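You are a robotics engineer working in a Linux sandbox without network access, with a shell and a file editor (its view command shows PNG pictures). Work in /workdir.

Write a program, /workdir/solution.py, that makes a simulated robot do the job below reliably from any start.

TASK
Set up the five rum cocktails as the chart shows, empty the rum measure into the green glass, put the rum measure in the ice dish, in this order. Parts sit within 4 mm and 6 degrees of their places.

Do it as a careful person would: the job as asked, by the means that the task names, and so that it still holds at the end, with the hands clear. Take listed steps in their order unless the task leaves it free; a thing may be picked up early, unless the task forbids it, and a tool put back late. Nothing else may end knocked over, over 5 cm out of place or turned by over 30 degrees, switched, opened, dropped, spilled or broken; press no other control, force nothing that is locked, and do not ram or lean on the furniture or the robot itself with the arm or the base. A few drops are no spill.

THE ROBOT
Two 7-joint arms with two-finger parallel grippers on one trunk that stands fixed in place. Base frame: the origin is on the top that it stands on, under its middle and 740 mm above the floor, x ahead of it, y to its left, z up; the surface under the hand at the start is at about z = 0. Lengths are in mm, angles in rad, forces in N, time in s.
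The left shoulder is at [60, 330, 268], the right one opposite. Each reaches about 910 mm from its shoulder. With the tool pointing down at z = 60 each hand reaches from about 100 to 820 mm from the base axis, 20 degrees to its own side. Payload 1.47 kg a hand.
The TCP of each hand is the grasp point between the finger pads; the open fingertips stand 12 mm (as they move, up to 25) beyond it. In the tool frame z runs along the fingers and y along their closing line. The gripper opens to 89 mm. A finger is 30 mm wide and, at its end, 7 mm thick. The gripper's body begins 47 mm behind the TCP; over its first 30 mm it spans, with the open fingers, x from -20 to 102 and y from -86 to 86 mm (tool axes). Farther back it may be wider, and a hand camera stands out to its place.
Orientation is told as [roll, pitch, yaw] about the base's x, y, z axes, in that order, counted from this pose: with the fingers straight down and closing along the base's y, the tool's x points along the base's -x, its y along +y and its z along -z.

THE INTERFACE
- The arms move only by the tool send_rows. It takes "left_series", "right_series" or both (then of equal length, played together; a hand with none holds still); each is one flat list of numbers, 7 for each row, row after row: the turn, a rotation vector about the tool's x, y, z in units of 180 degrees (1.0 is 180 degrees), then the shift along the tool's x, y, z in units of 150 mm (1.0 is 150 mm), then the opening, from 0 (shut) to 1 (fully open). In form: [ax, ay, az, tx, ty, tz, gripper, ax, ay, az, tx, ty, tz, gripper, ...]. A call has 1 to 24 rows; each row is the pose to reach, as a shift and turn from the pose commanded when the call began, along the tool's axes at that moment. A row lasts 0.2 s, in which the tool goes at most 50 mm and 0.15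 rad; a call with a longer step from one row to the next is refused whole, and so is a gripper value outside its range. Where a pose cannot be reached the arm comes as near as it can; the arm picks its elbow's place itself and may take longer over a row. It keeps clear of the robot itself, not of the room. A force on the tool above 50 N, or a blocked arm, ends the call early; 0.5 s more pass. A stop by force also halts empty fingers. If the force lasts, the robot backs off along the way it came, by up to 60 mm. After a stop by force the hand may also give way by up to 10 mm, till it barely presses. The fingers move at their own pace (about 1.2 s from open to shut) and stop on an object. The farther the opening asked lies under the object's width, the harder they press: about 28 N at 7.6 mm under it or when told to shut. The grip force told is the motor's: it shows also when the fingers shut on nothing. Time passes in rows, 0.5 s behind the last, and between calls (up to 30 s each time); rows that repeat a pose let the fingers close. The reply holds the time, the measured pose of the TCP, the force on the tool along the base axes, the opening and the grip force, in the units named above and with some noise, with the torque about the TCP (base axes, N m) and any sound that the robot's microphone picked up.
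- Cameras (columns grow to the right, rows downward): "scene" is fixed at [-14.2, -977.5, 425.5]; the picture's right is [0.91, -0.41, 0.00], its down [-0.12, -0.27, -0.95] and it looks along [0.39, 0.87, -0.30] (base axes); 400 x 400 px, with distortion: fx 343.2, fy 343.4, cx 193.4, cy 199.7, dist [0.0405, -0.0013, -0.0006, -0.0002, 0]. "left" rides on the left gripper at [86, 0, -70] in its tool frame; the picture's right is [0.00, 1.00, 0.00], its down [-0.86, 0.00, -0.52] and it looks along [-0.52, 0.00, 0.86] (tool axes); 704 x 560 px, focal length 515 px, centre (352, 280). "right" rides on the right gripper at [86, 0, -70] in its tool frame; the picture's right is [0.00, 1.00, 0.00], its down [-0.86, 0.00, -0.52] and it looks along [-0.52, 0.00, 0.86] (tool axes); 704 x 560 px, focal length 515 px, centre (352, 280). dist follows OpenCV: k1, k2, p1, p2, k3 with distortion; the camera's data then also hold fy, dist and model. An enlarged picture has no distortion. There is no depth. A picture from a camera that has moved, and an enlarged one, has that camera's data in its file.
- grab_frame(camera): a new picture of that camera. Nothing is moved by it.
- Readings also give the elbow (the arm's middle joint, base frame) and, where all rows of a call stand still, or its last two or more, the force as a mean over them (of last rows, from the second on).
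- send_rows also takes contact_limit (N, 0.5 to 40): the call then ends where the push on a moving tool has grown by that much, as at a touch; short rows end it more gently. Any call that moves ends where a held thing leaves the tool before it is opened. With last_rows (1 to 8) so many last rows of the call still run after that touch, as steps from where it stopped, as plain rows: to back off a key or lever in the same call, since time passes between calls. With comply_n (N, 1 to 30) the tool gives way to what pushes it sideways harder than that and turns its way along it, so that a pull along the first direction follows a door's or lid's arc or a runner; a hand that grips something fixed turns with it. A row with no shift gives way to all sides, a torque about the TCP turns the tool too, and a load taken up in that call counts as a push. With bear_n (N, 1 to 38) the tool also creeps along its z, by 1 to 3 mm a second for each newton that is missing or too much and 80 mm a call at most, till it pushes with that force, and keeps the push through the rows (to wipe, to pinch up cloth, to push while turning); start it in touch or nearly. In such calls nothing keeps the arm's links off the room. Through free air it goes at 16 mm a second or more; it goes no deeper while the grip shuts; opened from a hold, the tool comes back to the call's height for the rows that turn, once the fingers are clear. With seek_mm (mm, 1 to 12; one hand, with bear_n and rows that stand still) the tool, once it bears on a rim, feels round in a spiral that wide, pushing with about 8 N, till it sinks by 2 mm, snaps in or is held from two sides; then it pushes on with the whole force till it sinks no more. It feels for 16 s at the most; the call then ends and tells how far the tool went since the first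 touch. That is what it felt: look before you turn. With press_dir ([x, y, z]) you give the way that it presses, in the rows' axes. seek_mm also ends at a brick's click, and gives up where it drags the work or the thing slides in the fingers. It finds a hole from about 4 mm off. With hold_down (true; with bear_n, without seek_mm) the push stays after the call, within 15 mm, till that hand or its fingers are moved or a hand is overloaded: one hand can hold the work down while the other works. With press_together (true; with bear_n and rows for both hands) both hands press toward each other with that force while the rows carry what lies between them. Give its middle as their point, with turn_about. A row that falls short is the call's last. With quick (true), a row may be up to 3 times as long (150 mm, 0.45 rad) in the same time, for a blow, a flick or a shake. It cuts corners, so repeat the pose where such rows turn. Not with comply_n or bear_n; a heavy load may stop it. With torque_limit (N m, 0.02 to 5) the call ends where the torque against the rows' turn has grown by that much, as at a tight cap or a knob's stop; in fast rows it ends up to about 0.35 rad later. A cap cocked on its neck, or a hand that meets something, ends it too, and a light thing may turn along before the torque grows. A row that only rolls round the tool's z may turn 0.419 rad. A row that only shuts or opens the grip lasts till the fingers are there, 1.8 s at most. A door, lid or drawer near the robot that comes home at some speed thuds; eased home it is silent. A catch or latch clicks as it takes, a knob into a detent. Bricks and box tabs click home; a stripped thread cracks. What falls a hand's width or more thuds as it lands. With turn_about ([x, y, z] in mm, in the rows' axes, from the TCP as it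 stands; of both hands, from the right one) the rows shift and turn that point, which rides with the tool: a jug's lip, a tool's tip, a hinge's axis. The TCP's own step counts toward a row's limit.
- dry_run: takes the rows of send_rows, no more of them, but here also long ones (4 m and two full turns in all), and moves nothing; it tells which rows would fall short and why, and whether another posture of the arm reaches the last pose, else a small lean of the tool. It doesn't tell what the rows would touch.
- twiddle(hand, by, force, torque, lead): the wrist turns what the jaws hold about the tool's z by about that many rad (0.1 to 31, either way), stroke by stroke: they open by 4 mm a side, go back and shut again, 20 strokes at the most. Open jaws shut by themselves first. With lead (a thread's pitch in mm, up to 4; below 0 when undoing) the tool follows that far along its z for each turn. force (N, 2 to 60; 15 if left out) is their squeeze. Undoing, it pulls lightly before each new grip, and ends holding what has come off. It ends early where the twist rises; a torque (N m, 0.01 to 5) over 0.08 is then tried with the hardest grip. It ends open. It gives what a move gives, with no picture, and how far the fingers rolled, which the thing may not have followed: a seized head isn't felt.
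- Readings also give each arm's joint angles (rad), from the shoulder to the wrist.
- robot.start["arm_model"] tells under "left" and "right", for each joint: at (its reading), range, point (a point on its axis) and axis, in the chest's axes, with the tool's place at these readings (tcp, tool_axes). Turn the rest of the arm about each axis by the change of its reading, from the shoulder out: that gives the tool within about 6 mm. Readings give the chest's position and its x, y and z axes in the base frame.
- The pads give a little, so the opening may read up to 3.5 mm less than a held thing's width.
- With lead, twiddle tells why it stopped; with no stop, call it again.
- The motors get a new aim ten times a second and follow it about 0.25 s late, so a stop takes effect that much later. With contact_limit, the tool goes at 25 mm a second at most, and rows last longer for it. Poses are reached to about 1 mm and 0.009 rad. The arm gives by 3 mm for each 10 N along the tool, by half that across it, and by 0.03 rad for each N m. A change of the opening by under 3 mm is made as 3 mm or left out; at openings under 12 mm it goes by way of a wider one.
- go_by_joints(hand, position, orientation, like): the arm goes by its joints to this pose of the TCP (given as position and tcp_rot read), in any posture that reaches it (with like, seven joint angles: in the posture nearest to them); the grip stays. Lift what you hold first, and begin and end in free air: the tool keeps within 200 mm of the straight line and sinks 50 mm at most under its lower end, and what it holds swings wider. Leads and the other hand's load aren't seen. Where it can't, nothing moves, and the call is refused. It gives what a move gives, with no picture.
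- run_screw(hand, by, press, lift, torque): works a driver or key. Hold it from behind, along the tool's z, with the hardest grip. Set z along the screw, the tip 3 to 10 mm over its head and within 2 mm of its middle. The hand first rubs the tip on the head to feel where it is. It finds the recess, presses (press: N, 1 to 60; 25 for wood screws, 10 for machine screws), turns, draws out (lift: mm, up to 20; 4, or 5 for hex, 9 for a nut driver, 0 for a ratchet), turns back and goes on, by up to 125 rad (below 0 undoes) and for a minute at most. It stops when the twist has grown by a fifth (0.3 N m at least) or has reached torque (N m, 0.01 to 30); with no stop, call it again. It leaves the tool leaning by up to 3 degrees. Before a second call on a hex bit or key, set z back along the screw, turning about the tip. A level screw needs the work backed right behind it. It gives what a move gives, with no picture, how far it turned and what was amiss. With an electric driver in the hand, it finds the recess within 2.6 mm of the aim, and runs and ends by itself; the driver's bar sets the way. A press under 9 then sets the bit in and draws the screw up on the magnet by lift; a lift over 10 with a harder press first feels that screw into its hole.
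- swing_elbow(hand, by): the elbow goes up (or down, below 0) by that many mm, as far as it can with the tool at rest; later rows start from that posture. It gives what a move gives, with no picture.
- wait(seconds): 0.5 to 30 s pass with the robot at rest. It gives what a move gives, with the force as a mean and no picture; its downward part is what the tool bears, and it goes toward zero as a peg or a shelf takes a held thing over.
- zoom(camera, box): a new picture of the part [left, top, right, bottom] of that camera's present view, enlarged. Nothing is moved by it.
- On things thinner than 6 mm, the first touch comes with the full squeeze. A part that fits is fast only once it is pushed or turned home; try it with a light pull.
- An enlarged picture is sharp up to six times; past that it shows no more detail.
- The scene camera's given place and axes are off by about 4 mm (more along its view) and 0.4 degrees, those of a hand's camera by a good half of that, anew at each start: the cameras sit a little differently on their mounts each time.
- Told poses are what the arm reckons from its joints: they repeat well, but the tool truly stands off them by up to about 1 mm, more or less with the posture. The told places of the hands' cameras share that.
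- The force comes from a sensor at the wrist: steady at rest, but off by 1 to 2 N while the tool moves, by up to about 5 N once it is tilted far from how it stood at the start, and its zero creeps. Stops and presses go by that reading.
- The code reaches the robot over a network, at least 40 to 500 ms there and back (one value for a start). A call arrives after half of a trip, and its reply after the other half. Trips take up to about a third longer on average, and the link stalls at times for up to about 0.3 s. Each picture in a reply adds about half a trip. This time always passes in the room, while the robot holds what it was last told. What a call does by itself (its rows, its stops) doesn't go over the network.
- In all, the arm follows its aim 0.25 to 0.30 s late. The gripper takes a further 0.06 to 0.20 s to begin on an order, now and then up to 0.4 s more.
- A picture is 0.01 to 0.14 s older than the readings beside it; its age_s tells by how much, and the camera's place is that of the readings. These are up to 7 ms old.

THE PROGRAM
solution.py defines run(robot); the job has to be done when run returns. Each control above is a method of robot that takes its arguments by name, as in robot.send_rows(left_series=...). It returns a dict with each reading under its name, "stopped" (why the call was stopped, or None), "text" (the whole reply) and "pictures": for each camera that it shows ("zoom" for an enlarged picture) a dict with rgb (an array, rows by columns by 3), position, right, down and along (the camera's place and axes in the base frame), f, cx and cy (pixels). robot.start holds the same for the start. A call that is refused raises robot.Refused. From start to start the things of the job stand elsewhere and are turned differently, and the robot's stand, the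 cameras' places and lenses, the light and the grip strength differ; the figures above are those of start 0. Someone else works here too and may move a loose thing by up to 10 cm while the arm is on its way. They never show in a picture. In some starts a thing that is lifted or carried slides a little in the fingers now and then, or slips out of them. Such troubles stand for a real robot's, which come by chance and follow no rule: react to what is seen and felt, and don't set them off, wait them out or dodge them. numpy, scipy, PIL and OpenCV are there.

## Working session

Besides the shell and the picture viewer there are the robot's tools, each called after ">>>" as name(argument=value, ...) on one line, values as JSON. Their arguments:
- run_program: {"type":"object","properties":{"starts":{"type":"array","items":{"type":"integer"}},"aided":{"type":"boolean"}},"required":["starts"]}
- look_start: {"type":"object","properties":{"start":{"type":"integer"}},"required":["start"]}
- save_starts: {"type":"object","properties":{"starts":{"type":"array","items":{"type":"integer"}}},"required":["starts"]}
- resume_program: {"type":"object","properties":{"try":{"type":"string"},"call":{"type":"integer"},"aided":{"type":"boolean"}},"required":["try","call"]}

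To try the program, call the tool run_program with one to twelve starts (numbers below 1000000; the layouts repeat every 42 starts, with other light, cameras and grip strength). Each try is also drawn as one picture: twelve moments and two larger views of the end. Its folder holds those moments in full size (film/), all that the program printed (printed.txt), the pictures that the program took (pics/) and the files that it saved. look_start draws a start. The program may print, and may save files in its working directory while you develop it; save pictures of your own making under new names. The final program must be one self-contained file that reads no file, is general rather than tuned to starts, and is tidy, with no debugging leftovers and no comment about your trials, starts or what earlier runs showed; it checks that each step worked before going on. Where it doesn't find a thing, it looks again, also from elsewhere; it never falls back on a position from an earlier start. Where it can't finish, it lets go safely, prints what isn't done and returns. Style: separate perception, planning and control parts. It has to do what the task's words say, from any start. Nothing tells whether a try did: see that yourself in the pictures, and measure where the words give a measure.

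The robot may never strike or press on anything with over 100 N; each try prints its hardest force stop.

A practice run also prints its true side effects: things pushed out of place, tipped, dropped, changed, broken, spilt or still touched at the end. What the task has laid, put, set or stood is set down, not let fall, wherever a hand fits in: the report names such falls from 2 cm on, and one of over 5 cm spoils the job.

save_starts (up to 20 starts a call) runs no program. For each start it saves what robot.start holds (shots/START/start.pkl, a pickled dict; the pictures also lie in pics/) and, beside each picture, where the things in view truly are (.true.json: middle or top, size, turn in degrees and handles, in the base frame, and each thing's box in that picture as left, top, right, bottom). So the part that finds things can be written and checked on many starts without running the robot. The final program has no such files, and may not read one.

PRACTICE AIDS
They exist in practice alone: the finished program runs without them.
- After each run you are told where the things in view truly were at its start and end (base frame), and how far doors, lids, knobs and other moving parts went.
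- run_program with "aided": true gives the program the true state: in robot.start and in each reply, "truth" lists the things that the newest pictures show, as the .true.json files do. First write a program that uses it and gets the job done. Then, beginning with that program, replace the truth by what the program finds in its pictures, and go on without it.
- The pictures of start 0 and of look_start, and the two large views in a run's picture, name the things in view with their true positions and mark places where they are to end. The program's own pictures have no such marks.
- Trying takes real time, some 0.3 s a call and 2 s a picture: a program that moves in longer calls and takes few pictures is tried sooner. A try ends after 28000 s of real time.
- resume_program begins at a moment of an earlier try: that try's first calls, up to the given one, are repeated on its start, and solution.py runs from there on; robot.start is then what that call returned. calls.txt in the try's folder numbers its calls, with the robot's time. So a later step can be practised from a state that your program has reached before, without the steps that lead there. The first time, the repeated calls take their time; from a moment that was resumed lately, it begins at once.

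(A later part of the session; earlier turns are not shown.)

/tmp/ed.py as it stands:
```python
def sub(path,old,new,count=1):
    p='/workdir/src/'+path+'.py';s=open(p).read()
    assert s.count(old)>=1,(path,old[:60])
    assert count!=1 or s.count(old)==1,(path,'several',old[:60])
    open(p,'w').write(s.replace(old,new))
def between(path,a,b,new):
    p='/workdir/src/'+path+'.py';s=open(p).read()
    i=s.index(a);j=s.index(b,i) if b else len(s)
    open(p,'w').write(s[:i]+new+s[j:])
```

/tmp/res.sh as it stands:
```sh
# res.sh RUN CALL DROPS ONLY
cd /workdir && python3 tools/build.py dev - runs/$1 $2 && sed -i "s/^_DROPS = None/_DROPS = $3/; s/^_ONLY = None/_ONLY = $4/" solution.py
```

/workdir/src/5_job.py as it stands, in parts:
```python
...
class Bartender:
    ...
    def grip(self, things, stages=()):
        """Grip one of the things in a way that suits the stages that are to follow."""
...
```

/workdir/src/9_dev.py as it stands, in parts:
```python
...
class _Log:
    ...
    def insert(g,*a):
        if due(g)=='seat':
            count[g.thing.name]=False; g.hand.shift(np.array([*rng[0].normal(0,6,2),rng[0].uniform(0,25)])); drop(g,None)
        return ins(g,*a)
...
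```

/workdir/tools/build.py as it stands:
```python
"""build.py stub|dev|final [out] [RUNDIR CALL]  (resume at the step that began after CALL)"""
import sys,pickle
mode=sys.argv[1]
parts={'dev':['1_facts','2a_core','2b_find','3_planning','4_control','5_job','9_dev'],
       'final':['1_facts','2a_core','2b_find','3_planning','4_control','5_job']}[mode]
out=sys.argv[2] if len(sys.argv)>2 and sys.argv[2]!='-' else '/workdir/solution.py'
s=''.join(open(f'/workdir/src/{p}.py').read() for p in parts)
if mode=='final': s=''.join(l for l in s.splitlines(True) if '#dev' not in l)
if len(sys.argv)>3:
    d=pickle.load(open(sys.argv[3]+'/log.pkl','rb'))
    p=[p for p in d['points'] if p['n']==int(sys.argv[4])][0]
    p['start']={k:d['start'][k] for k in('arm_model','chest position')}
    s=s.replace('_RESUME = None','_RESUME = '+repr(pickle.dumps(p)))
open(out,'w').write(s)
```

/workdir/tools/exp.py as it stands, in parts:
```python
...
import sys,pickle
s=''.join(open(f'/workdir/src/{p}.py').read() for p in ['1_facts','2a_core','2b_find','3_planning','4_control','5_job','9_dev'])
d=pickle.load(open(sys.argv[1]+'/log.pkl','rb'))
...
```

```bash
cd /workdir && bash /tmp/res.sh 045_start98 183 "{'seed':0}" "['place_glass','stand_clear']" && awk 'length>100' src/[1-5]*.py | grep -v '#dev' | cut -c1-140
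```

```text
    lying vessel is stood up; if the hold does not allow that, it is laid ready for one that does."""
```

```bash
cd /workdir && python3 - <<'EOF'
import sys; sys.path.insert(0,'/tmp')
from ed import *
sub('3_planning','''lying vessel is stood up; if the hold does not allow that, it is laid ready for one that does."""''','''lying vessel is stood up; if the hold does not allow that, it is laid ready for a new grip."""''')
EOF
bash /tmp/res.sh 045_start98 183 "{'seed':0}" "['place_glass','stand_clear']"; awk 'length>100' src/[1-5]*.py | grep -v '#dev' | cut -c1-140
```

```text
(no output)
```

>>> resume_program(try="045_start98", call=183, aided=true)

```text
start 98: the program ran to its end; ended at 443 s after 86 calls; force stops 0; side effects: none; picture: runs/047_start98/film.png
truly, at the start (base frame, mm): tasting board middle [221.0, -42.0, 11.0], turned -86.0 degrees; green glass middle [435.0, -195.0, 41.0], turned 107.0 degrees; ice block middle [221.0, 383.0, 20.0], turned -108.0 degrees; lime wheel middle [250.0, -385.0, 27.0], turned -68.0 degrees; blue glass middle [351.0, 169.0, 41.0], turned 77.0 degrees; ice block middle [211.0, 324.0, 20.0], turned -101.0 degrees; orange glass middle [449.0, 42.0, 41.0], turned 159.0 degrees; ice block middle [280.0, 373.0, 20.0], turned -94.0 degrees; orange wheel middle [313.0, -360.0, 33.0], turned -68.0 degrees; yellow glass middle [427.0, -290.0, 41.0], turned 85.0 degrees; pineapple wedge middle [218.0, -398.0, 27.0], turned -68.0 degrees; red glass middle [431.0, -60.0, 41.0], turned -156.0 degrees; lemon wheel middle [282.0, -372.0, 30.0], turned -68.0 degrees; rum measure middle [418.0, 414.0, 28.0], turned -85.0 degrees; dish top [246.0, 349.0, 4.0], turned -99.0 degrees; leaflet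 middle [608.0, -261.0, 133.0], turned -89.0 degrees
truly, at the end (base frame, mm): tasting board middle [221.0, -42.0, 11.0], turned -86.0 degrees; green glass middle [220.0, 143.0, 54.0], turned 17.0 degrees; ice block middle [221.0, 383.0, 20.0], turned -108.0 degrees; lime wheel middle [250.0, -385.0, 27.0], turned -68.0 degrees; blue glass middle [227.0, 50.0, 54.0], turned 77.0 degrees; ice block middle [211.0, 324.0, 20.0], turned -101.0 degrees; lime wheel middle [187.0, -410.0, 27.0], turned -68.0 degrees; orange glass middle [233.0, -41.0, 54.0], turned 122.0 degrees; ice block middle [280.0, 373.0, 20.0], turned -94.0 degrees; orange wheel middle [313.0, -360.0, 33.0], turned -68.0 degrees; yellow glass middle [240.0, -133.0, 54.0], turned -49.0 degrees; pineapple wedge middle [218.0, -398.0, 27.0], turned -68.0 degrees; red glass middle [246.0, -225.0, 54.0], turned 174.0 degrees; lemon wheel middle [282.0, -372.0, 30.0], turned -68.0 degrees; rum measure middle [418.0, 414.0, 28.0], turned -85.0 degrees; dish top [246.0, 349.0, 4.0], turned -99.0 degrees
[269] All done.
```

```bash
cd /workdir && grep -v "stands out\|  loc \|cand \|found" runs/047_start98/log.txt | cut -c1-150 | head -40; python3 tools/build.py final && wc -l solution.py && awk 'length>100' solution.py; grep -n "#dev\|truth\|open(\|pickle\|print(" solution.py; cat src/2b_find.py
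```

```text
[183] == place_glass orange
[189] plan right 0.0 0.26
[211] plan right 1.1 2.49
[224]   held [0.26 0.   2.02] 0.0 s0.58
[236] plan right 0.0 2.28
[252]   held [ 0.64  0.   -0.16] 0.3 s0.48
[256]   held [0.37 0.   0.04] 0.3 s0.51
[262]   insert [0. 0. 0.] [ 0.58 -0.09 -0.1 ] [0.4 0.1 0.3]
[265] == place_glass yellow
[266] == place_glass red
[266] == add_ice green
[266] == add_ice blue
[266] == add_ice orange
[266] == garnish green
[266] == garnish blue
[266] == garnish orange
[266] == garnish yellow
[266] == garnish red
[266] == add_rum
[266] == stand_clear
[269] All done.
real 144s {'send_rows': 112, 'dry_run': 6, 'go_by_joints': 5, 'grab_frame': 10}
2154 solution.py
2127:                print(f"Trouble: {trouble}.")
2150:        print("Not done: " + "; ".join(undone) if undone else "All done.")


def slab(profile):
    """The corners of a slice of fruit with this profile (x, z)."""
    return np.array([(x, side * FRUIT_THICKNESS / 2, z) for x, z in profile for side in (-1, 1)])


def wheel(kind):
    width, height, _ = FRUIT_SIZES[kind]
    return slab(ring(width / 2, 0, 0, height - width / 2)[:, :2])


def cone(kind, margin=0.0):
    """The corners of a vessel's outside."""
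    height, radius, foot_radius = VESSELS[kind]
    return np.vstack([ring(radius + margin, height), ring(foot_radius + margin, 0)])


def ice_block():
    shrunk = box(*[(-ICE_SIDE / 2 + 3, ICE_SIDE / 2 - 3)] * 2, (3, ICE_SIDE - 3))
    ball = box(*[(-1, -0.4, 0.4, 1)] * 3)
    return (shrunk[:, None] + 3 * ball / np.linalg.norm(ball, axis=1)[:, None]).reshape(-1, 3)


WEDGE = [(-10.8, 0), (10.8, 0), *((x, 44 - x**2 / 95) for x in np.linspace(-25, 25, 13))]
WELLS = WELL_PITCH * np.arange(-2, 3)  # along the board
SLOTS = box((0,), RACK_PITCH * np.arange(-2, 3), (RACK_FLOOR,))
MODELS = {  # solids with their shades, and the height at which most of their edges lie
    "glass": ([(ring(GLASS_RADIUS, GLASS_HEIGHT), -1),
               (ring(2 * RIM_RADIUS - GLASS_RADIUS, GLASS_HEIGHT), 1)], GLASS_HEIGHT),
    "measure": ([(ring(MEASURE_RADIUS, MEASURE_HEIGHT), 0),
                 (ring(MEASURE_RADIUS - 1.2, MEASURE_HEIGHT), 0)], MEASURE_HEIGHT),
    "board": ([(plate(BOARD_HALF, BOARD_TOP), 0)]
              + [(plate(LABEL_HALF, BOARD_TOP, x, LABEL_OFFSET), 0) for x in WELLS]
              + [(ring(WELL_RADIUS, BOARD_TOP, x, WELL_OFFSET), -1) for x in WELLS],
              BOARD_TOP),
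    "dish": ([(plate((DISH_HALF, DISH_HALF), DISH_TOP - 0.7, rounding=12), 0)], DISH_TOP),
    "rack": ([(plate(RACK_HALF, RACK_FLOOR), 1)], RACK_FLOOR),
    "ice": ([(ice_block(), 0)], ICE_SIDE / 2),
    "lying glass": ([(ring(FOOT_RADIUS, 0), 0), (ring(26.1, GLASS_FLOOR), 0), (cone("glass"), 0)],
                    0.0),
    "lying measure": ([(cone("measure"), 0)], 0.0),
    "pineapple": ([(slab(WEDGE), 0)], 25.0),
    **{kind: ([(wheel(kind), 0)], 25.0) for kind in ("lime", "lemon", "orange")},
}
FLOORS = {  # the edges that show when one looks into a vessel
    "glass": [(ring(24.2, 11.7), 0), (ring(25.9, 15.0), 0)],
    "measure": [(ring(MEASURE_FOOT_RADIUS - 1, 2.5), 0)],
}
SYMMETRY = {"board": 2 * np.pi, "rack": np.pi, "dish": np.pi / 2, "ice": np.pi / 2}
# How well the pictures have to bear a model out.
FOUND_FROM_AFAR = {"glass": 0.42, "measure": 0.44, "board": 0.68, "dish": 0.53, "rack": 0.5}
FOUND_CLOSE_UP = {"glass": 0.33, "measure": 0.33, "board": 0.5, "dish": 0.4, "rack": 0.3,
                  "ice": 0.33, **dict.fromkeys(FRUIT_SIZES, 0.4)}
QUARTER_TURNS = np.radians(np.arange(-42, 45, 6))
GLASS_HUES = {"green": (92, 16), "blue": (235, 30), "orange": (23, 4.5), "yellow": (46, 8),
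              "red": (6, 6)}  # middle and spread, in degrees
RIND_COLOURS = {"lime": (150, 190, 75), "lemon": (240, 228, 125), "orange": (245, 185, 115),
                "pineapple": (205, 160, 80), None: (190, 178, 155)}


def body_of(thing):
    """The corners of a convex solid that covers a thing, in its own axes."""
    return cone(thing.kind, 1.0) if thing.kind in VESSELS else MODELS[thing.kind][0][0][0]


def top_view(view, middle, size, cell):
    """The picture laid onto the level plane through `middle` (rows along x), and where it is
    clear."""
    corner = middle - view.eye - cell * np.array([*size, 0])
    seen = view.axes @ np.column_stack([(0, cell, 0), (cell, 0, 0), corner])
    pixels = view.camera.focal * seen[:2] + np.outer(view.camera.middle, seen[2])
    warp = np.vstack([pixels, seen[2]])
    colours, clear = (cv2.warpPerspective(image, warp, (2 * size[1] + 1, 2 * size[0] + 1),
                                          flags=cv2.INTER_LINEAR | cv2.WARP_INVERSE_MAP)
                      for image in (view.rgb, view.clear))
    return colours, clear > 0.99


def edge_field(views, middle, size, cell):
    """The edges in a level plane as the views agree on them: the cosine and sine of twice their
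    direction, weighted by their clearness, and how much of each cell is in sight."""
    total = np.zeros((2 * size[0] + 1, 2 * size[1] + 1, 3), np.float32)
    for view in views:
        colours, clear = top_view(view, middle, size, cell)
        clear = cv2.erode(clear.astype(np.uint8), np.ones((3, 3)))
        left, top, width, height = cv2.boundingRect(clear)
        part = np.s_[max(top - 3, 0):top + height + 3, max(left - 3, 0):left + width + 3]
        along_x = cv2.Sobel(colours[part], -1, 0, 1, scale=0.25)
        along_y = cv2.Sobel(colours[part], -1, 1, 0, scale=0.25)
        xx, yy, xy = (cv2.GaussianBlur((a * b).sum(2), (0, 0), 0.8)
                      for a, b in ((along_x, along_x), (along_y, along_y), (along_x, along_y)))
        scale = clear[part] / (xx + yy + 14.0**2)
        total[part] += np.dstack([(yy - xx) * scale, -2 * xy * scale, clear[part]])
    total /= np.maximum(total[..., 2:], 1)
    return total


def peaks(scores, count, apart):
    """The indices of the best peaks above 0, `apart` cells from each other."""
    left, found = scores.copy(), []
    for _ in range(count):
        x, y = np.unravel_index(left.argmax(), left.shape)
        if left[x, y] <= 0:
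            break
        found.append((x, y))
        cv2.circle(left, (int(y), int(x)), int(apart), 0, -1)
    return found


def search(views, guess, span, turns=(0.0,), count=1):
    """The places within `span` (along x and y) of a guess, at these turns from it, where its
    outline best matches the edges."""
    solids, height = MODELS[guess.shape]
    middle, eye = guess.foot + height * UP, views[0].eye
    cell = max(0.5, min(view.pixel_size(middle) for view in views))
    merged = 3 if guess.kind in ("board", "dish", "rack") else 2 if guess.lean else 1
    outlines = []
    for turn in turns:
        turned = replace(guess, yaw=guess.yaw + turn)
        points, directions, _ = views[0].outline(
            [(turned.placed(corners), shade) for corners, shade in solids], 2.0 * merged)
        rays = np.stack([points, points + 0.1 * directions]) - eye
        ends = (eye - middle + rays * (middle[2] - eye[2]) / rays[..., 2:])[..., :2]
        outlines.append((ends[0] / (cell * merged), 2 * np.arctan2(*(ends[1] - ends[0]).T[::-1])))
    reach = int(max(np.abs(cells).max() for cells, _ in outlines)) + 2
    half = np.ceil(np.broadcast_to(span, 2) / (cell * merged)).astype(int)
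    edges = edge_field(views, middle, (half + reach) * merged, cell)
    edges = cv2.split(cv2.blur(edges, (merged, merged))[::merged, ::merged])
    best, best_turn = np.zeros((2, *2 * half + 1))
    for turn, (cells, angles) in zip(turns, outlines):
        sums = []
        for layer, weights in zip(edges, (np.cos(angles), np.sin(angles), 1.0)):
            kernel = np.zeros((2 * reach + 1, 2 * reach + 1), np.float32)
            np.add.at(kernel, tuple(cells.round().astype(int).T + reach), weights)
            sums.append(cv2.filter2D(layer, -1, kernel)[reach:-reach, reach:-reach])
        scores = (sums[0] + sums[1]) / (sums[2] + 0.3 * len(cells))
        best, best_turn = np.maximum(best, scores), np.where(scores > best, turn, best_turn)
    return [(replace(guess, yaw=guess.yaw + best_turn[peak],
                     foot=guess.foot + [*(peak - half) * cell * merged, 0]), best[peak])
            for peak in peaks(best, count, 12 / (cell * merged))]


def fit_thing(view, thing, reaches=(5, 3, 2, 1.5)):
    leeway = (3, 3, 1, 0, 0, 0.1 if thing.kind in SYMMETRY else 0.0)
    if thing.lean:
        leeway = (1.5, 3, 3, 0.1, 0.03, 0)
    return align(view, MODELS[thing.shape][0], thing.foot, thing.axes, leeway, reaches)


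def refined(views, thing):
    """A thing fitted in each view that shows it, and how well these views bear it out."""
    fits = [fit_thing(view, thing) for view in views]
    visible, support = np.array([(fit.visible, fit.support) for fit in fits]).T
    weights = (visible * support) ** 4 + 1e-12
    foot = np.average([fit.origin for fit in fits], 0, weights)
    turn = np.average([wrap(yaw_of(fit.axes) - thing.yaw) for fit in fits], 0, weights)
    merit = np.average(support, 0, visible**2 + 1e-9) * min(visible.max() / 0.5, 1)
    return replace(thing, foot=at_height(foot, thing.foot[2]), yaw=thing.yaw + turn), merit


def colours_at(views, points):
    """The colours of the points in every view that shows them."""
    seen = [view.sample(view.rgb, pixels)[view.sample(view.clear, pixels) > 0.99]
            for view in views for pixels in [view.project(points)]]
    return np.vstack([*seen, np.zeros((1, 3), np.float32)])


def hues_at(views, points):
    """Their hues, in degrees, and their saturations."""
    return cv2.cvtColor(colours_at(views, points)[None] / 255, cv2.COLOR_RGB2HSV)[0].T[:2]


def colour_votes(view, glass):
    """How many spots of a glass's floor show each of the five colours. Spots that glare washes
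    out have no vote, and those seen through the wall, which adds the counter's hue, a small one."""
    spots = glass.foot + np.vstack([ring(r, GLASS_FLOOR, corners=r) for r in (7, 14, 19)])
    at_rim = spots + (view.eye - spots) * (GLASS_HEIGHT - GLASS_FLOOR) / (view.eye - spots)[:, 2:]
    direct = np.linalg.norm((at_rim - glass.foot)[:, :2], axis=1) < RIM_RADIUS - 3
    middle, spread = np.array([GLASS_HUES[name] for name in COLOURS]).T[..., None]
    votes = np.zeros(len(COLOURS))
    for chosen, weight in ((direct, 1.0), (~direct, 0.15)):
        if chosen.any():
            hue, saturation = hues_at([view], spots[chosen])
            likeness = np.exp(-0.5 * (wrap(hue - middle, 360) / spread) ** 2)
            votes += weight * (likeness / (likeness.sum(0) + 0.05)) @ (saturation > 0.2)
    return votes


def paleness(views, thing):
    """The share of a thing's top that is greyer or whiter than the wooden counter about it."""
    def saturations(halves, z):
        grid = box(*(np.linspace(-half, half, 9) for half in halves), (0,))
        points = at_height(thing.middle, z) + grid @ upright(thing.yaw).T
        return hues_at(views, points[[z > 0 or thing.gap_to(point) > 10 for point in points]])[1]

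    *halves, radius, top = thing.outline
    halves = np.add(halves, radius)
    own, about = saturations(0.7 * halves, top), saturations(halves + 14, 0)
    return float(np.mean(own[:, None] < about - 0.15))


def sparkle(views, middle, span):
    """How much fine texture there is in a level plane, in 1 mm cells about `middle`. Ice has
    much of it. Steep views count most, and places that glare washes out hardly at all."""
    total, weight = 0.0, 0.02
    for view in views:
        colours, clear = top_view(view, middle, (span, span), 1.0)
        detail = ((colours - cv2.medianBlur(colours.astype(np.uint8), 9)) ** 2).sum(2)
        lit = cv2.blur((colours.min(2) < 240).astype(np.float32), (15, 15))
        steepness = (view.eye - middle)[2] / np.linalg.norm(view.eye - middle)
        trust = clear * (lit + 0.05) * steepness**6
        total, weight = total + trust * detail / (detail + 8.0**2), weight + trust
    return total / weight


def sparkle_of(views, block):
    return float(sparkle(views, block.foot + ICE_SIDE / 2 * UP, 13).mean())


def candidates(views, kind, count, middle, span):
    """What looks like things of a kind, with how much it does, best first."""
    turns = np.arange(0, SYMMETRY.get(kind, 0.01), np.radians(2 if kind == "board" else 4))
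    found = []
    for guess, _ in search(views, Thing(kind, middle), span, turns, count):
        thing, merit = refined(views, guess)
        if kind in ("dish", "rack", "measure"):
            merit *= min(0.2 + paleness(views, thing), 1)
        found.append((thing, merit))
    return sorted(found, key=lambda pair: -pair[1])


def find_ice(views, middle, yaw, reach, count):
    """Ice blocks that lie within a square about `middle`, the clearest first."""
    span = int(1.42 * reach)
    offsets = box(*[np.arange(-span, span + 1)] * 2, (0,)).reshape(2 * span + 1, -1, 3)
    inside = np.abs(offsets @ upright(yaw)).max(2) <= reach
    scores = sparkle(views, middle + ICE_SIDE / 2 * UP, span)
    scores = cv2.blur((scores - np.median(scores[inside])) * inside, (31, 31))
    print("  ice peaks", [round(float(scores[x, y]), 2) for x, y in peaks(scores + 1, 4, 34)])  #dev
    nearest = min(views, key=lambda view: level_distance(view.eye, middle))
    blocks = []
    for x, y in peaks(scores - 0.09, count, 1.1 * ICE_SIDE):
        guess = Thing("ice", middle + offsets[x, y], yaw)
        blocks += [block for block, _ in search([nearest], guess, 4, QUARTER_TURNS)] or [guess]
    return blocks


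def fruit_shapes(views, rack):
    """For each kind of fruit, how well its outline fits what stands in each of the slots."""
    racks = [(view, fit_thing(view, rack)) for view in views]
    racks = [(view, fit) for view, fit in racks if fit.visible >= 0.5 and fit.support >= 0.4]
    shapes = {kind: np.zeros(len(SLOTS)) for kind in FRUIT_SIZES}
    for (view, base), kind in product(racks, FRUIT_SIZES):
        fits = [align(view, MODELS[kind][0], base.origin + base.axes @ slot, base.axes,
                      (0.5, 0.5, 0.3, 0, 0, 0), (2, 1.5)) for slot in SLOTS]
        shapes[kind] += [fit.support * fit.visible / len(racks) for fit in fits]
    return {**shapes, None: np.full(len(SLOTS), 0.3 * bool(racks))}


def find_fruit(views, rack, kinds):
    """Fruit of these kinds in the rack's slots, told apart by outline and colour."""
    rind = np.array([(x, y, 44 - x**2 / 45) for x in np.linspace(-13, 13, 9) for y in (-1, 0, 1)])
    colours = np.array([
        np.median(colours_at(views, rack.placed(slot + rind)), 0)
        for slot in SLOTS])
    kinds = [*kinds, *[None] * (len(SLOTS) - len(kinds))]
    unlike = colours[:, None] - [RIND_COLOURS[kind] for kind in kinds]
    unlike = np.linalg.norm(unlike - 0.4 * unlike.mean(2, keepdims=True), axis=2)
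    shapes = fruit_shapes(views, rack)
    costs = unlike / 60 - np.array([shapes[kind] for kind in kinds]).T / 0.08
    return [Thing(kinds[column], rack.point(*SLOTS[row]), rack.yaw)
            for row, column in zip(*optimize.linear_sum_assignment(costs))
            if kinds[column] and np.ptp(colours[row]) > 35]


def new_things(world, views, kind, count, area):
    """Things of a kind within an area that stand clear of all that is known, best first."""
    known = [thing for thing in world.things if not (thing.served and kind == "board")]
    found = []
    for thing, merit in candidates(views, kind, count, *area):
        gap = min((other.gap_to(thing.foot) for other in known + found), default=np.inf)
        print("cand", kind, thing.foot[:2], round(merit, 2), gap > 18) if merit > 0.3 else 0  #dev
        on_chart = kind not in VESSELS and thing.foot[0] > CHART_FOOT
        if merit >= FOUND_FROM_AFAR[kind] and gap > 18 and not on_chart:
            found.append(thing)
    return found


def add_unmoved(world, views):
    """Add the missing things that are still about where they were last seen."""
    for was in list(world.last_seen.values()):
        if was.name in STANDING and not was.lean:
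            for thing, merit in candidates(views, was.kind, 1, was.foot, 25.0):
                print("unmoved", was.name, thing.foot - was.foot, round(merit, 2))  #dev
                level = abs(world.floor_at(thing.foot, VESSEL_SIZE) - thing.foot[2]) < 5
                if merit >= FOUND_FROM_AFAR[was.kind] and level:
                    world.add(replace(was, foot=thing.foot, yaw=thing.yaw))


def add_glasses(world, views, area):
    """Glasses are told apart by their colours; one that shows none may be the only one left."""
    colours = [colour for colour in COLOURS if not world.get(f"{colour} glass")]
    glasses = colours and new_things(world, views, "glass", 14, area)[:len(COLOURS)]
    if not glasses:
        return
    all_votes = np.array([sum(colour_votes(view, glass) for view in views) for glass in glasses])
    votes = all_votes[:, [COLOURS.index(colour) for colour in colours]]
    print("colours", colours, votes.round().astype(int).tolist())  #dev
    rows, columns = optimize.linear_sum_assignment(np.sqrt(votes), maximize=True)
    sure = votes[rows, columns] >= 3
    one_left = len(glasses) == len(colours) == sure.sum() + 1
    for row, column, shown in zip(rows, columns, sure):
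        if shown or (one_left and all_votes[row].sum() < 10):
            world.add(replace(glasses[row], colour=colours[column]))


def add_ingredients(world, views):
    """Add the ice in the dish and the fruit in the rack that is still to be served."""
    dish, rack, found = world.get("dish"), world.get("rack"), []
    if dish and not world.load_of(dish):
        count = world.unserved("ice") - len(world.loose("ice"))
        found += find_ice(views, dish.point(0, 0, DISH_FLOOR), dish.yaw, 54, count)
    if rack and not world.load_of(rack):
        kinds = [kind for kind in FRUIT_SIZES for _ in range(world.unserved(kind))]
        found += find_fruit(views, rack, kinds)
    for thing in found:
        world.add(thing)


def complete(world, views, area):
    """Add to the world what it lacks and the views show within an area (middle, span)."""
    add_unmoved(world, views)
    for kind in ("board", "dish", "rack"):
        if not world.get(kind):
            for thing in new_things(world, views, kind, 4, area)[:1]:
                world.add(thing)
    add_glasses(world, views, area)
    if not world.get("measure"):
        for measure in new_things(world, views, "measure", 14, area)[:1]:
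            world.add(measure)
    add_ingredients(world, views)


def tiles(views, area, size):
    """Squares that cover an area, each with the view that shows it best."""
    middle, span = area
    counts = np.ceil(np.broadcast_to(span, 2) / size - 0.5).astype(int)
    for tile in middle + size * box(*(range(-count, count + 1) for count in counts), (0,)):
        spots = tile + size * box(*[np.linspace(-0.5, 0.5, 5)] * 2, (0,))
        shares = [view.sample(view.clear, view.project(spots)).mean() for view in views]
        best = np.argmax([share * (view.eye[2] / np.linalg.norm(view.eye - tile)) ** 2
                          for view, share in zip(views, shares)])
        if shares[best] > 0.2:
            yield tile, views[best]


def lifted(thing, view, by):
    """What looks the same in a view but lies higher."""
    ray = view.eye - thing.foot
    return replace(thing, foot=thing.foot + ray * by / ray[2])


def without_known(world, view):
    """A copy of a view that leaves out the known things, but not what may lie on the board or
    in the dish."""
    view = copy(view)
    view.clear = view.clear.copy()
    for thing in world.things:
        if thing.kind == "board":
            for x in WELLS:
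                view.hide(thing.placed(plate(LABEL_HALF, BOARD_TOP, x, LABEL_OFFSET)), 2)
        elif thing.kind == "rack":
            view.hide(thing.placed(np.vstack([plate(RACK_HALF, z) for z in (0, RACK_TOP)])), 2)
        elif thing.kind != "dish":
            view.hide(thing.placed(body_of(thing)), 2)
    return view


def stands_out(views, lying):
    """How much a lying measure, or the coloured base of a lying glass, is of one colour, the
    right one, and unlike what is about it."""
    def colours(view, xs, ys, zs):
        return colours_at([view], lying.placed(box(xs, ys, zs)))

    height, _, radius = VESSELS[lying.kind]
    length = GLASS_FLOOR if lying.kind == "glass" else height
    along, top = np.linspace(0.2, 0.8, 4) * length, np.linspace(-0.7, 0.7, 9) * radius
    scores = []
    for view in views:
        own = np.vstack([colours(view, [-np.sqrt(radius**2 - y**2)], [y], along)[:-1] for y in top])
        if len(own) < 18:
            continue
        about = [colours(view, [0], [side * (radius + 9)], along) for side in (-1, 1)]
        about += [colours(view, [-radius], top, [z]) for z in (-7, length + 7)]
        colour = np.median(own, 0)
        contrast = np.mean([min(np.median(np.linalg.norm(others - colour, axis=1)) / 45, 1)
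                            for others in about])
        hue, saturation = cv2.cvtColor(own[None] / 255, cv2.COLOR_RGB2HSV)[0].T[:2]
        right = saturation < 0.45
        if lying.colour:
            middle, spread = GLASS_HUES[lying.colour]
            right = (np.abs(wrap(hue - middle - 5, 360)) < spread + 14) & (saturation > 0.25)
        scores.append(contrast * right.mean())
    return float(np.mean(scores or 0))


def find_lying(world, views, area, vessel):
    """What looks like a vessel that has fallen over, the likeliest first."""
    guesses = []
    for tile, view in tiles(views, area, 160):
        lying = replace(vessel, foot=tile, lean=0.0).fallen_over()
        for guess, score in search([view], lying, 84, np.radians(np.arange(0, 360, 6)), 12):
            guess = lifted(guess, view, world.floor_at(guess.point(0, 0, 20), 60))
            guesses.append((score * stands_out(views, guess), guess))
    fits = [refined(views, guess) for _, guess in sorted(guesses, key=lambda pair: -pair[0])[:8]]
    fits = [(merit * stands_out(views, thing), thing) for thing, merit in fits]
    print("  lying", [(thing.middle.round().tolist(), round(merit, 2)) for merit, thing in fits])  #dev
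    return [thing for merit, thing in sorted(fits, key=lambda pair: -pair[0]) if merit > 0.15]


def find_on_top(world, views, area, vessel):
    """What looks like a vessel that stands on the board or in the dish."""
    found = []
    for guess, _ in candidates(views, vessel.kind, 4, area[0] + WELL_FLOOR * UP, area[1]):
        floor = world.floor_at(guess.foot, VESSEL_SIZE)
        thing, merit = refined(views, Thing(vessel.kind, at_height(guess.foot, floor), 0.0,
                                            vessel.colour))
        print("  on top", thing.foot, round(merit, 2))  #dev
        if floor and merit >= FOUND_FROM_AFAR[vessel.kind]:
            found.append(thing)
    return found


def find_stray_ice(world, views, area):
    """What looks like a block of ice anywhere in an area, the likeliest first."""
    guesses = []
    for tile, view in tiles(views, area, 160):
        scores = cv2.blur(sparkle(views, tile + ICE_SIDE / 2 * UP, 100), (27, 27))
        for x, y in peaks(scores[16:-16, 16:-16] - 0.1, 3, ICE_SIDE):
            guess = Thing("ice", tile + [x - 84, y - 84, 0])
            guess = lifted(guess, view, world.floor_at(guess.foot, ICE_SIDE))
            guesses += [(score * sparkle_of(views, block), block)
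                        for block, score in search([view], guess, 9, QUARTER_TURNS)]
    print("  stray", [(thing.foot.round().tolist(), round(float(merit), 2)) for merit, thing in sorted(guesses, key=lambda pair: -pair[0])[:4]])  #dev
    return [block for _, block in sorted(guesses, key=lambda pair: -pair[0])
            if block.foot[0] < CHART_FOOT + 50]


def find_fallen(world, views, area, name):
    """Guesses at where a missing vessel or block of ice has fallen, to be looked at closely."""
    was, views = world.last_seen.get(name), [without_known(world, view) for view in views]
    if name == "ice":
        glasses = [thing for thing in world.things if thing.kind == "glass" and thing.served
                   and not world.served_with(thing, "ice")]
        return [Thing("ice", glass.foot + GLASS_FLOOR * UP, served=True) for glass in glasses
                if was and glass.gap_to(was.foot) < 40] + find_stray_ice(world, views, area)[:3]
    if was and was.kind in VESSELS:
        return find_on_top(world, views, area, was) + find_lying(world, views, area, was)[:3]
    return []


def outline_in(view, thing):
    return view.outline([(thing.placed(corners), 0) for corners, _ in MODELS[thing.shape][0]])[0]


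def in_sight(view, thing):
    """Whether a view would show enough of a thing's outline to locate it."""
    share = np.mean(view.sample(view.clear, view.project(outline_in(view, thing))) > 0.99)
    return share >= (0.08 if thing.kind == "board" else 0.3)


def dazzled(view, thing):
    """Whether glare washes out the thing's place, as where the dish mirrors a lamp."""
    return np.mean(colours_at([view], outline_in(view, thing)).min(1) > 235) > 0.35


def close_fits(view, thing):
    """Fits of a thing to a close view, from the starts that suit it."""
    if thing.kind in FRUIT_SIZES:  # a wide search would slide along a slice seen edge on
        return [fit_thing(view, replace(thing, foot=thing.point(*shift)))
                for shift in box((0, -2, 2), (0, -1.5, 1.5), (0,))]
    if thing.kind in ("board", "dish", "rack"):
        return [fit_thing(view, thing, (*wide, 5, 3, 2, 1.5)) for wide in ((), (8,), (12, 8))]
    if thing.kind == "ice" and thing.served:
        return [fit_thing(view, replace(thing, foot=thing.point(*shift), yaw=thing.yaw + turn))
                for turn in QUARTER_TURNS for shift in [(0, 0), *ring(2, 0, corners=4)]]
    turns = np.radians(np.arange(-12, 13, 3)) if thing.kind == "ice" or thing.lean else (0.0,)
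    guesses = [guess for guess, _ in search([view], thing, 10, turns)] or [thing]
    if thing.shape == "glass" and thing.foot[2] == BOARD_TOP:  # it may lean on a well's edge
        rim = [(corners - GLASS_HEIGHT * UP, shade) for corners, shade in MODELS["glass"][0]]
        return [align(view, rim, guess.point(0, 0, GLASS_HEIGHT), guess.axes,
                      (3, 3, 4, 0.1, 0.1, 0), (12, 8, 5, 3, 2)) for guess in (thing, *guesses)]
    return [fit_thing(view, guess) for guess in guesses]


def locate(view, thing):
    """The thing as a close view shows it, or None if it is not about where it should be."""
    fit = max(close_fits(view, thing), key=lambda fit: fit.support)
    found = replace(thing, foot=at_height(fit.origin, thing.foot[2]), yaw=yaw_of(fit.axes))
    alike = True
    if thing.kind == "ice" and (thing.served or fit.visible > 0.6):
        alike = sparkle_of([view], found) > (0.5 if thing.served else 0.12)
    elif thing.lean:
        alike = stands_out([view], found) > 0.3
        print("  stands out", round(stands_out([view], found), 2))  #dev
    print("  loc", thing.name, fit.origin - thing.foot, round(np.degrees(wrap(found.yaw - thing.yaw)), 1), f"s{fit.support:.2f} m{sparkle_of([view], found):.2f} v{fit.visible:.2f}")  #dev
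    return found if fit.support >= FOUND_CLOSE_UP[thing.kind] and alike else None


def ice_yaw(view, block):
    """The turn of a block in a glass, from straight above. Its pale corners, reaching out over
    the coloured floor, tell that better than its bumpy outline."""
    angles, radii = np.arange(144) * np.pi / 72, np.linspace(17, 20, 9)
    spots = block.point(0, 0, ICE_SIDE - 3) + radii[:, None, None] * bearing(angles)
    colours = view.sample(view.rgb, view.project(spots))
    saturation = cv2.cvtColor(colours / 255, cv2.COLOR_RGB2HSV)[..., 1]
    turn = wrap(np.angle((saturation * np.exp(4j * angles)).sum()) / 4 - block.yaw, np.pi / 2)
    return block.yaw + turn if abs(turn) < np.radians(8) else block.yaw


def held_fit(view, kind, foot, axes):
    """Fit a glass or the measure that is held, given how it sat before (in the tool's axes).
    It can only have slid between the pads and turned about their closing line."""
    rim = MODELS[kind][1] * UP
    solids = [(corners - rim, shade) for corners, shade in MODELS[kind][0] + FLOORS[kind]]

    def from_start(slide, turn):
        turned = view.tool @ axes @ Rotation.from_rotvec([0, turn, 0]).as_matrix()
        origin = view.tcp + view.tool @ (foot + axes @ (rim + slide))
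        return align(view, solids, origin, turned, (2, 0.7, 2, 0.02, 0.06, 0), (8, 4, 2))

    def merit(slide, fit):
        return fit.support - 0.03 * slide.any() - 0.002 * np.linalg.norm(slide)

    fits = [(slide, from_start(slide, 0)) for slide in box((0, -4, 4), (0,), range(-30, 19, 3))]
    fits = sorted(fits, key=lambda pair: -merit(*pair))[:4]
    fits += [(slide, from_start(slide, turn)) for slide, _ in fits for turn in (-0.1, 0.1)]
    fit = max(fits, key=lambda pair: merit(*pair))[1]
    return replace(fit, origin=fit.origin - fit.axes @ rim)


def has_rum(view, fit):
    """Whether the edge of a liquid shows on the wall of the measure that this fit has found."""
    edges = [ring(np.interp(z, (0, MEASURE_HEIGHT), (MEASURE_FOOT_RADIUS, MEASURE_RADIUS)) - 1.2, z)
             for z in range(14, 46, 4)]
    fits = [align(view, [(edge, 0)], fit.origin, fit.axes, (1, 1, 1, 0, 0, 0), (3, 2))
            for edge in edges]
    print("  rum", round(max(fit.support for fit in fits), 2))  #dev
    return max(fit.support for fit in fits) > 0.25
```

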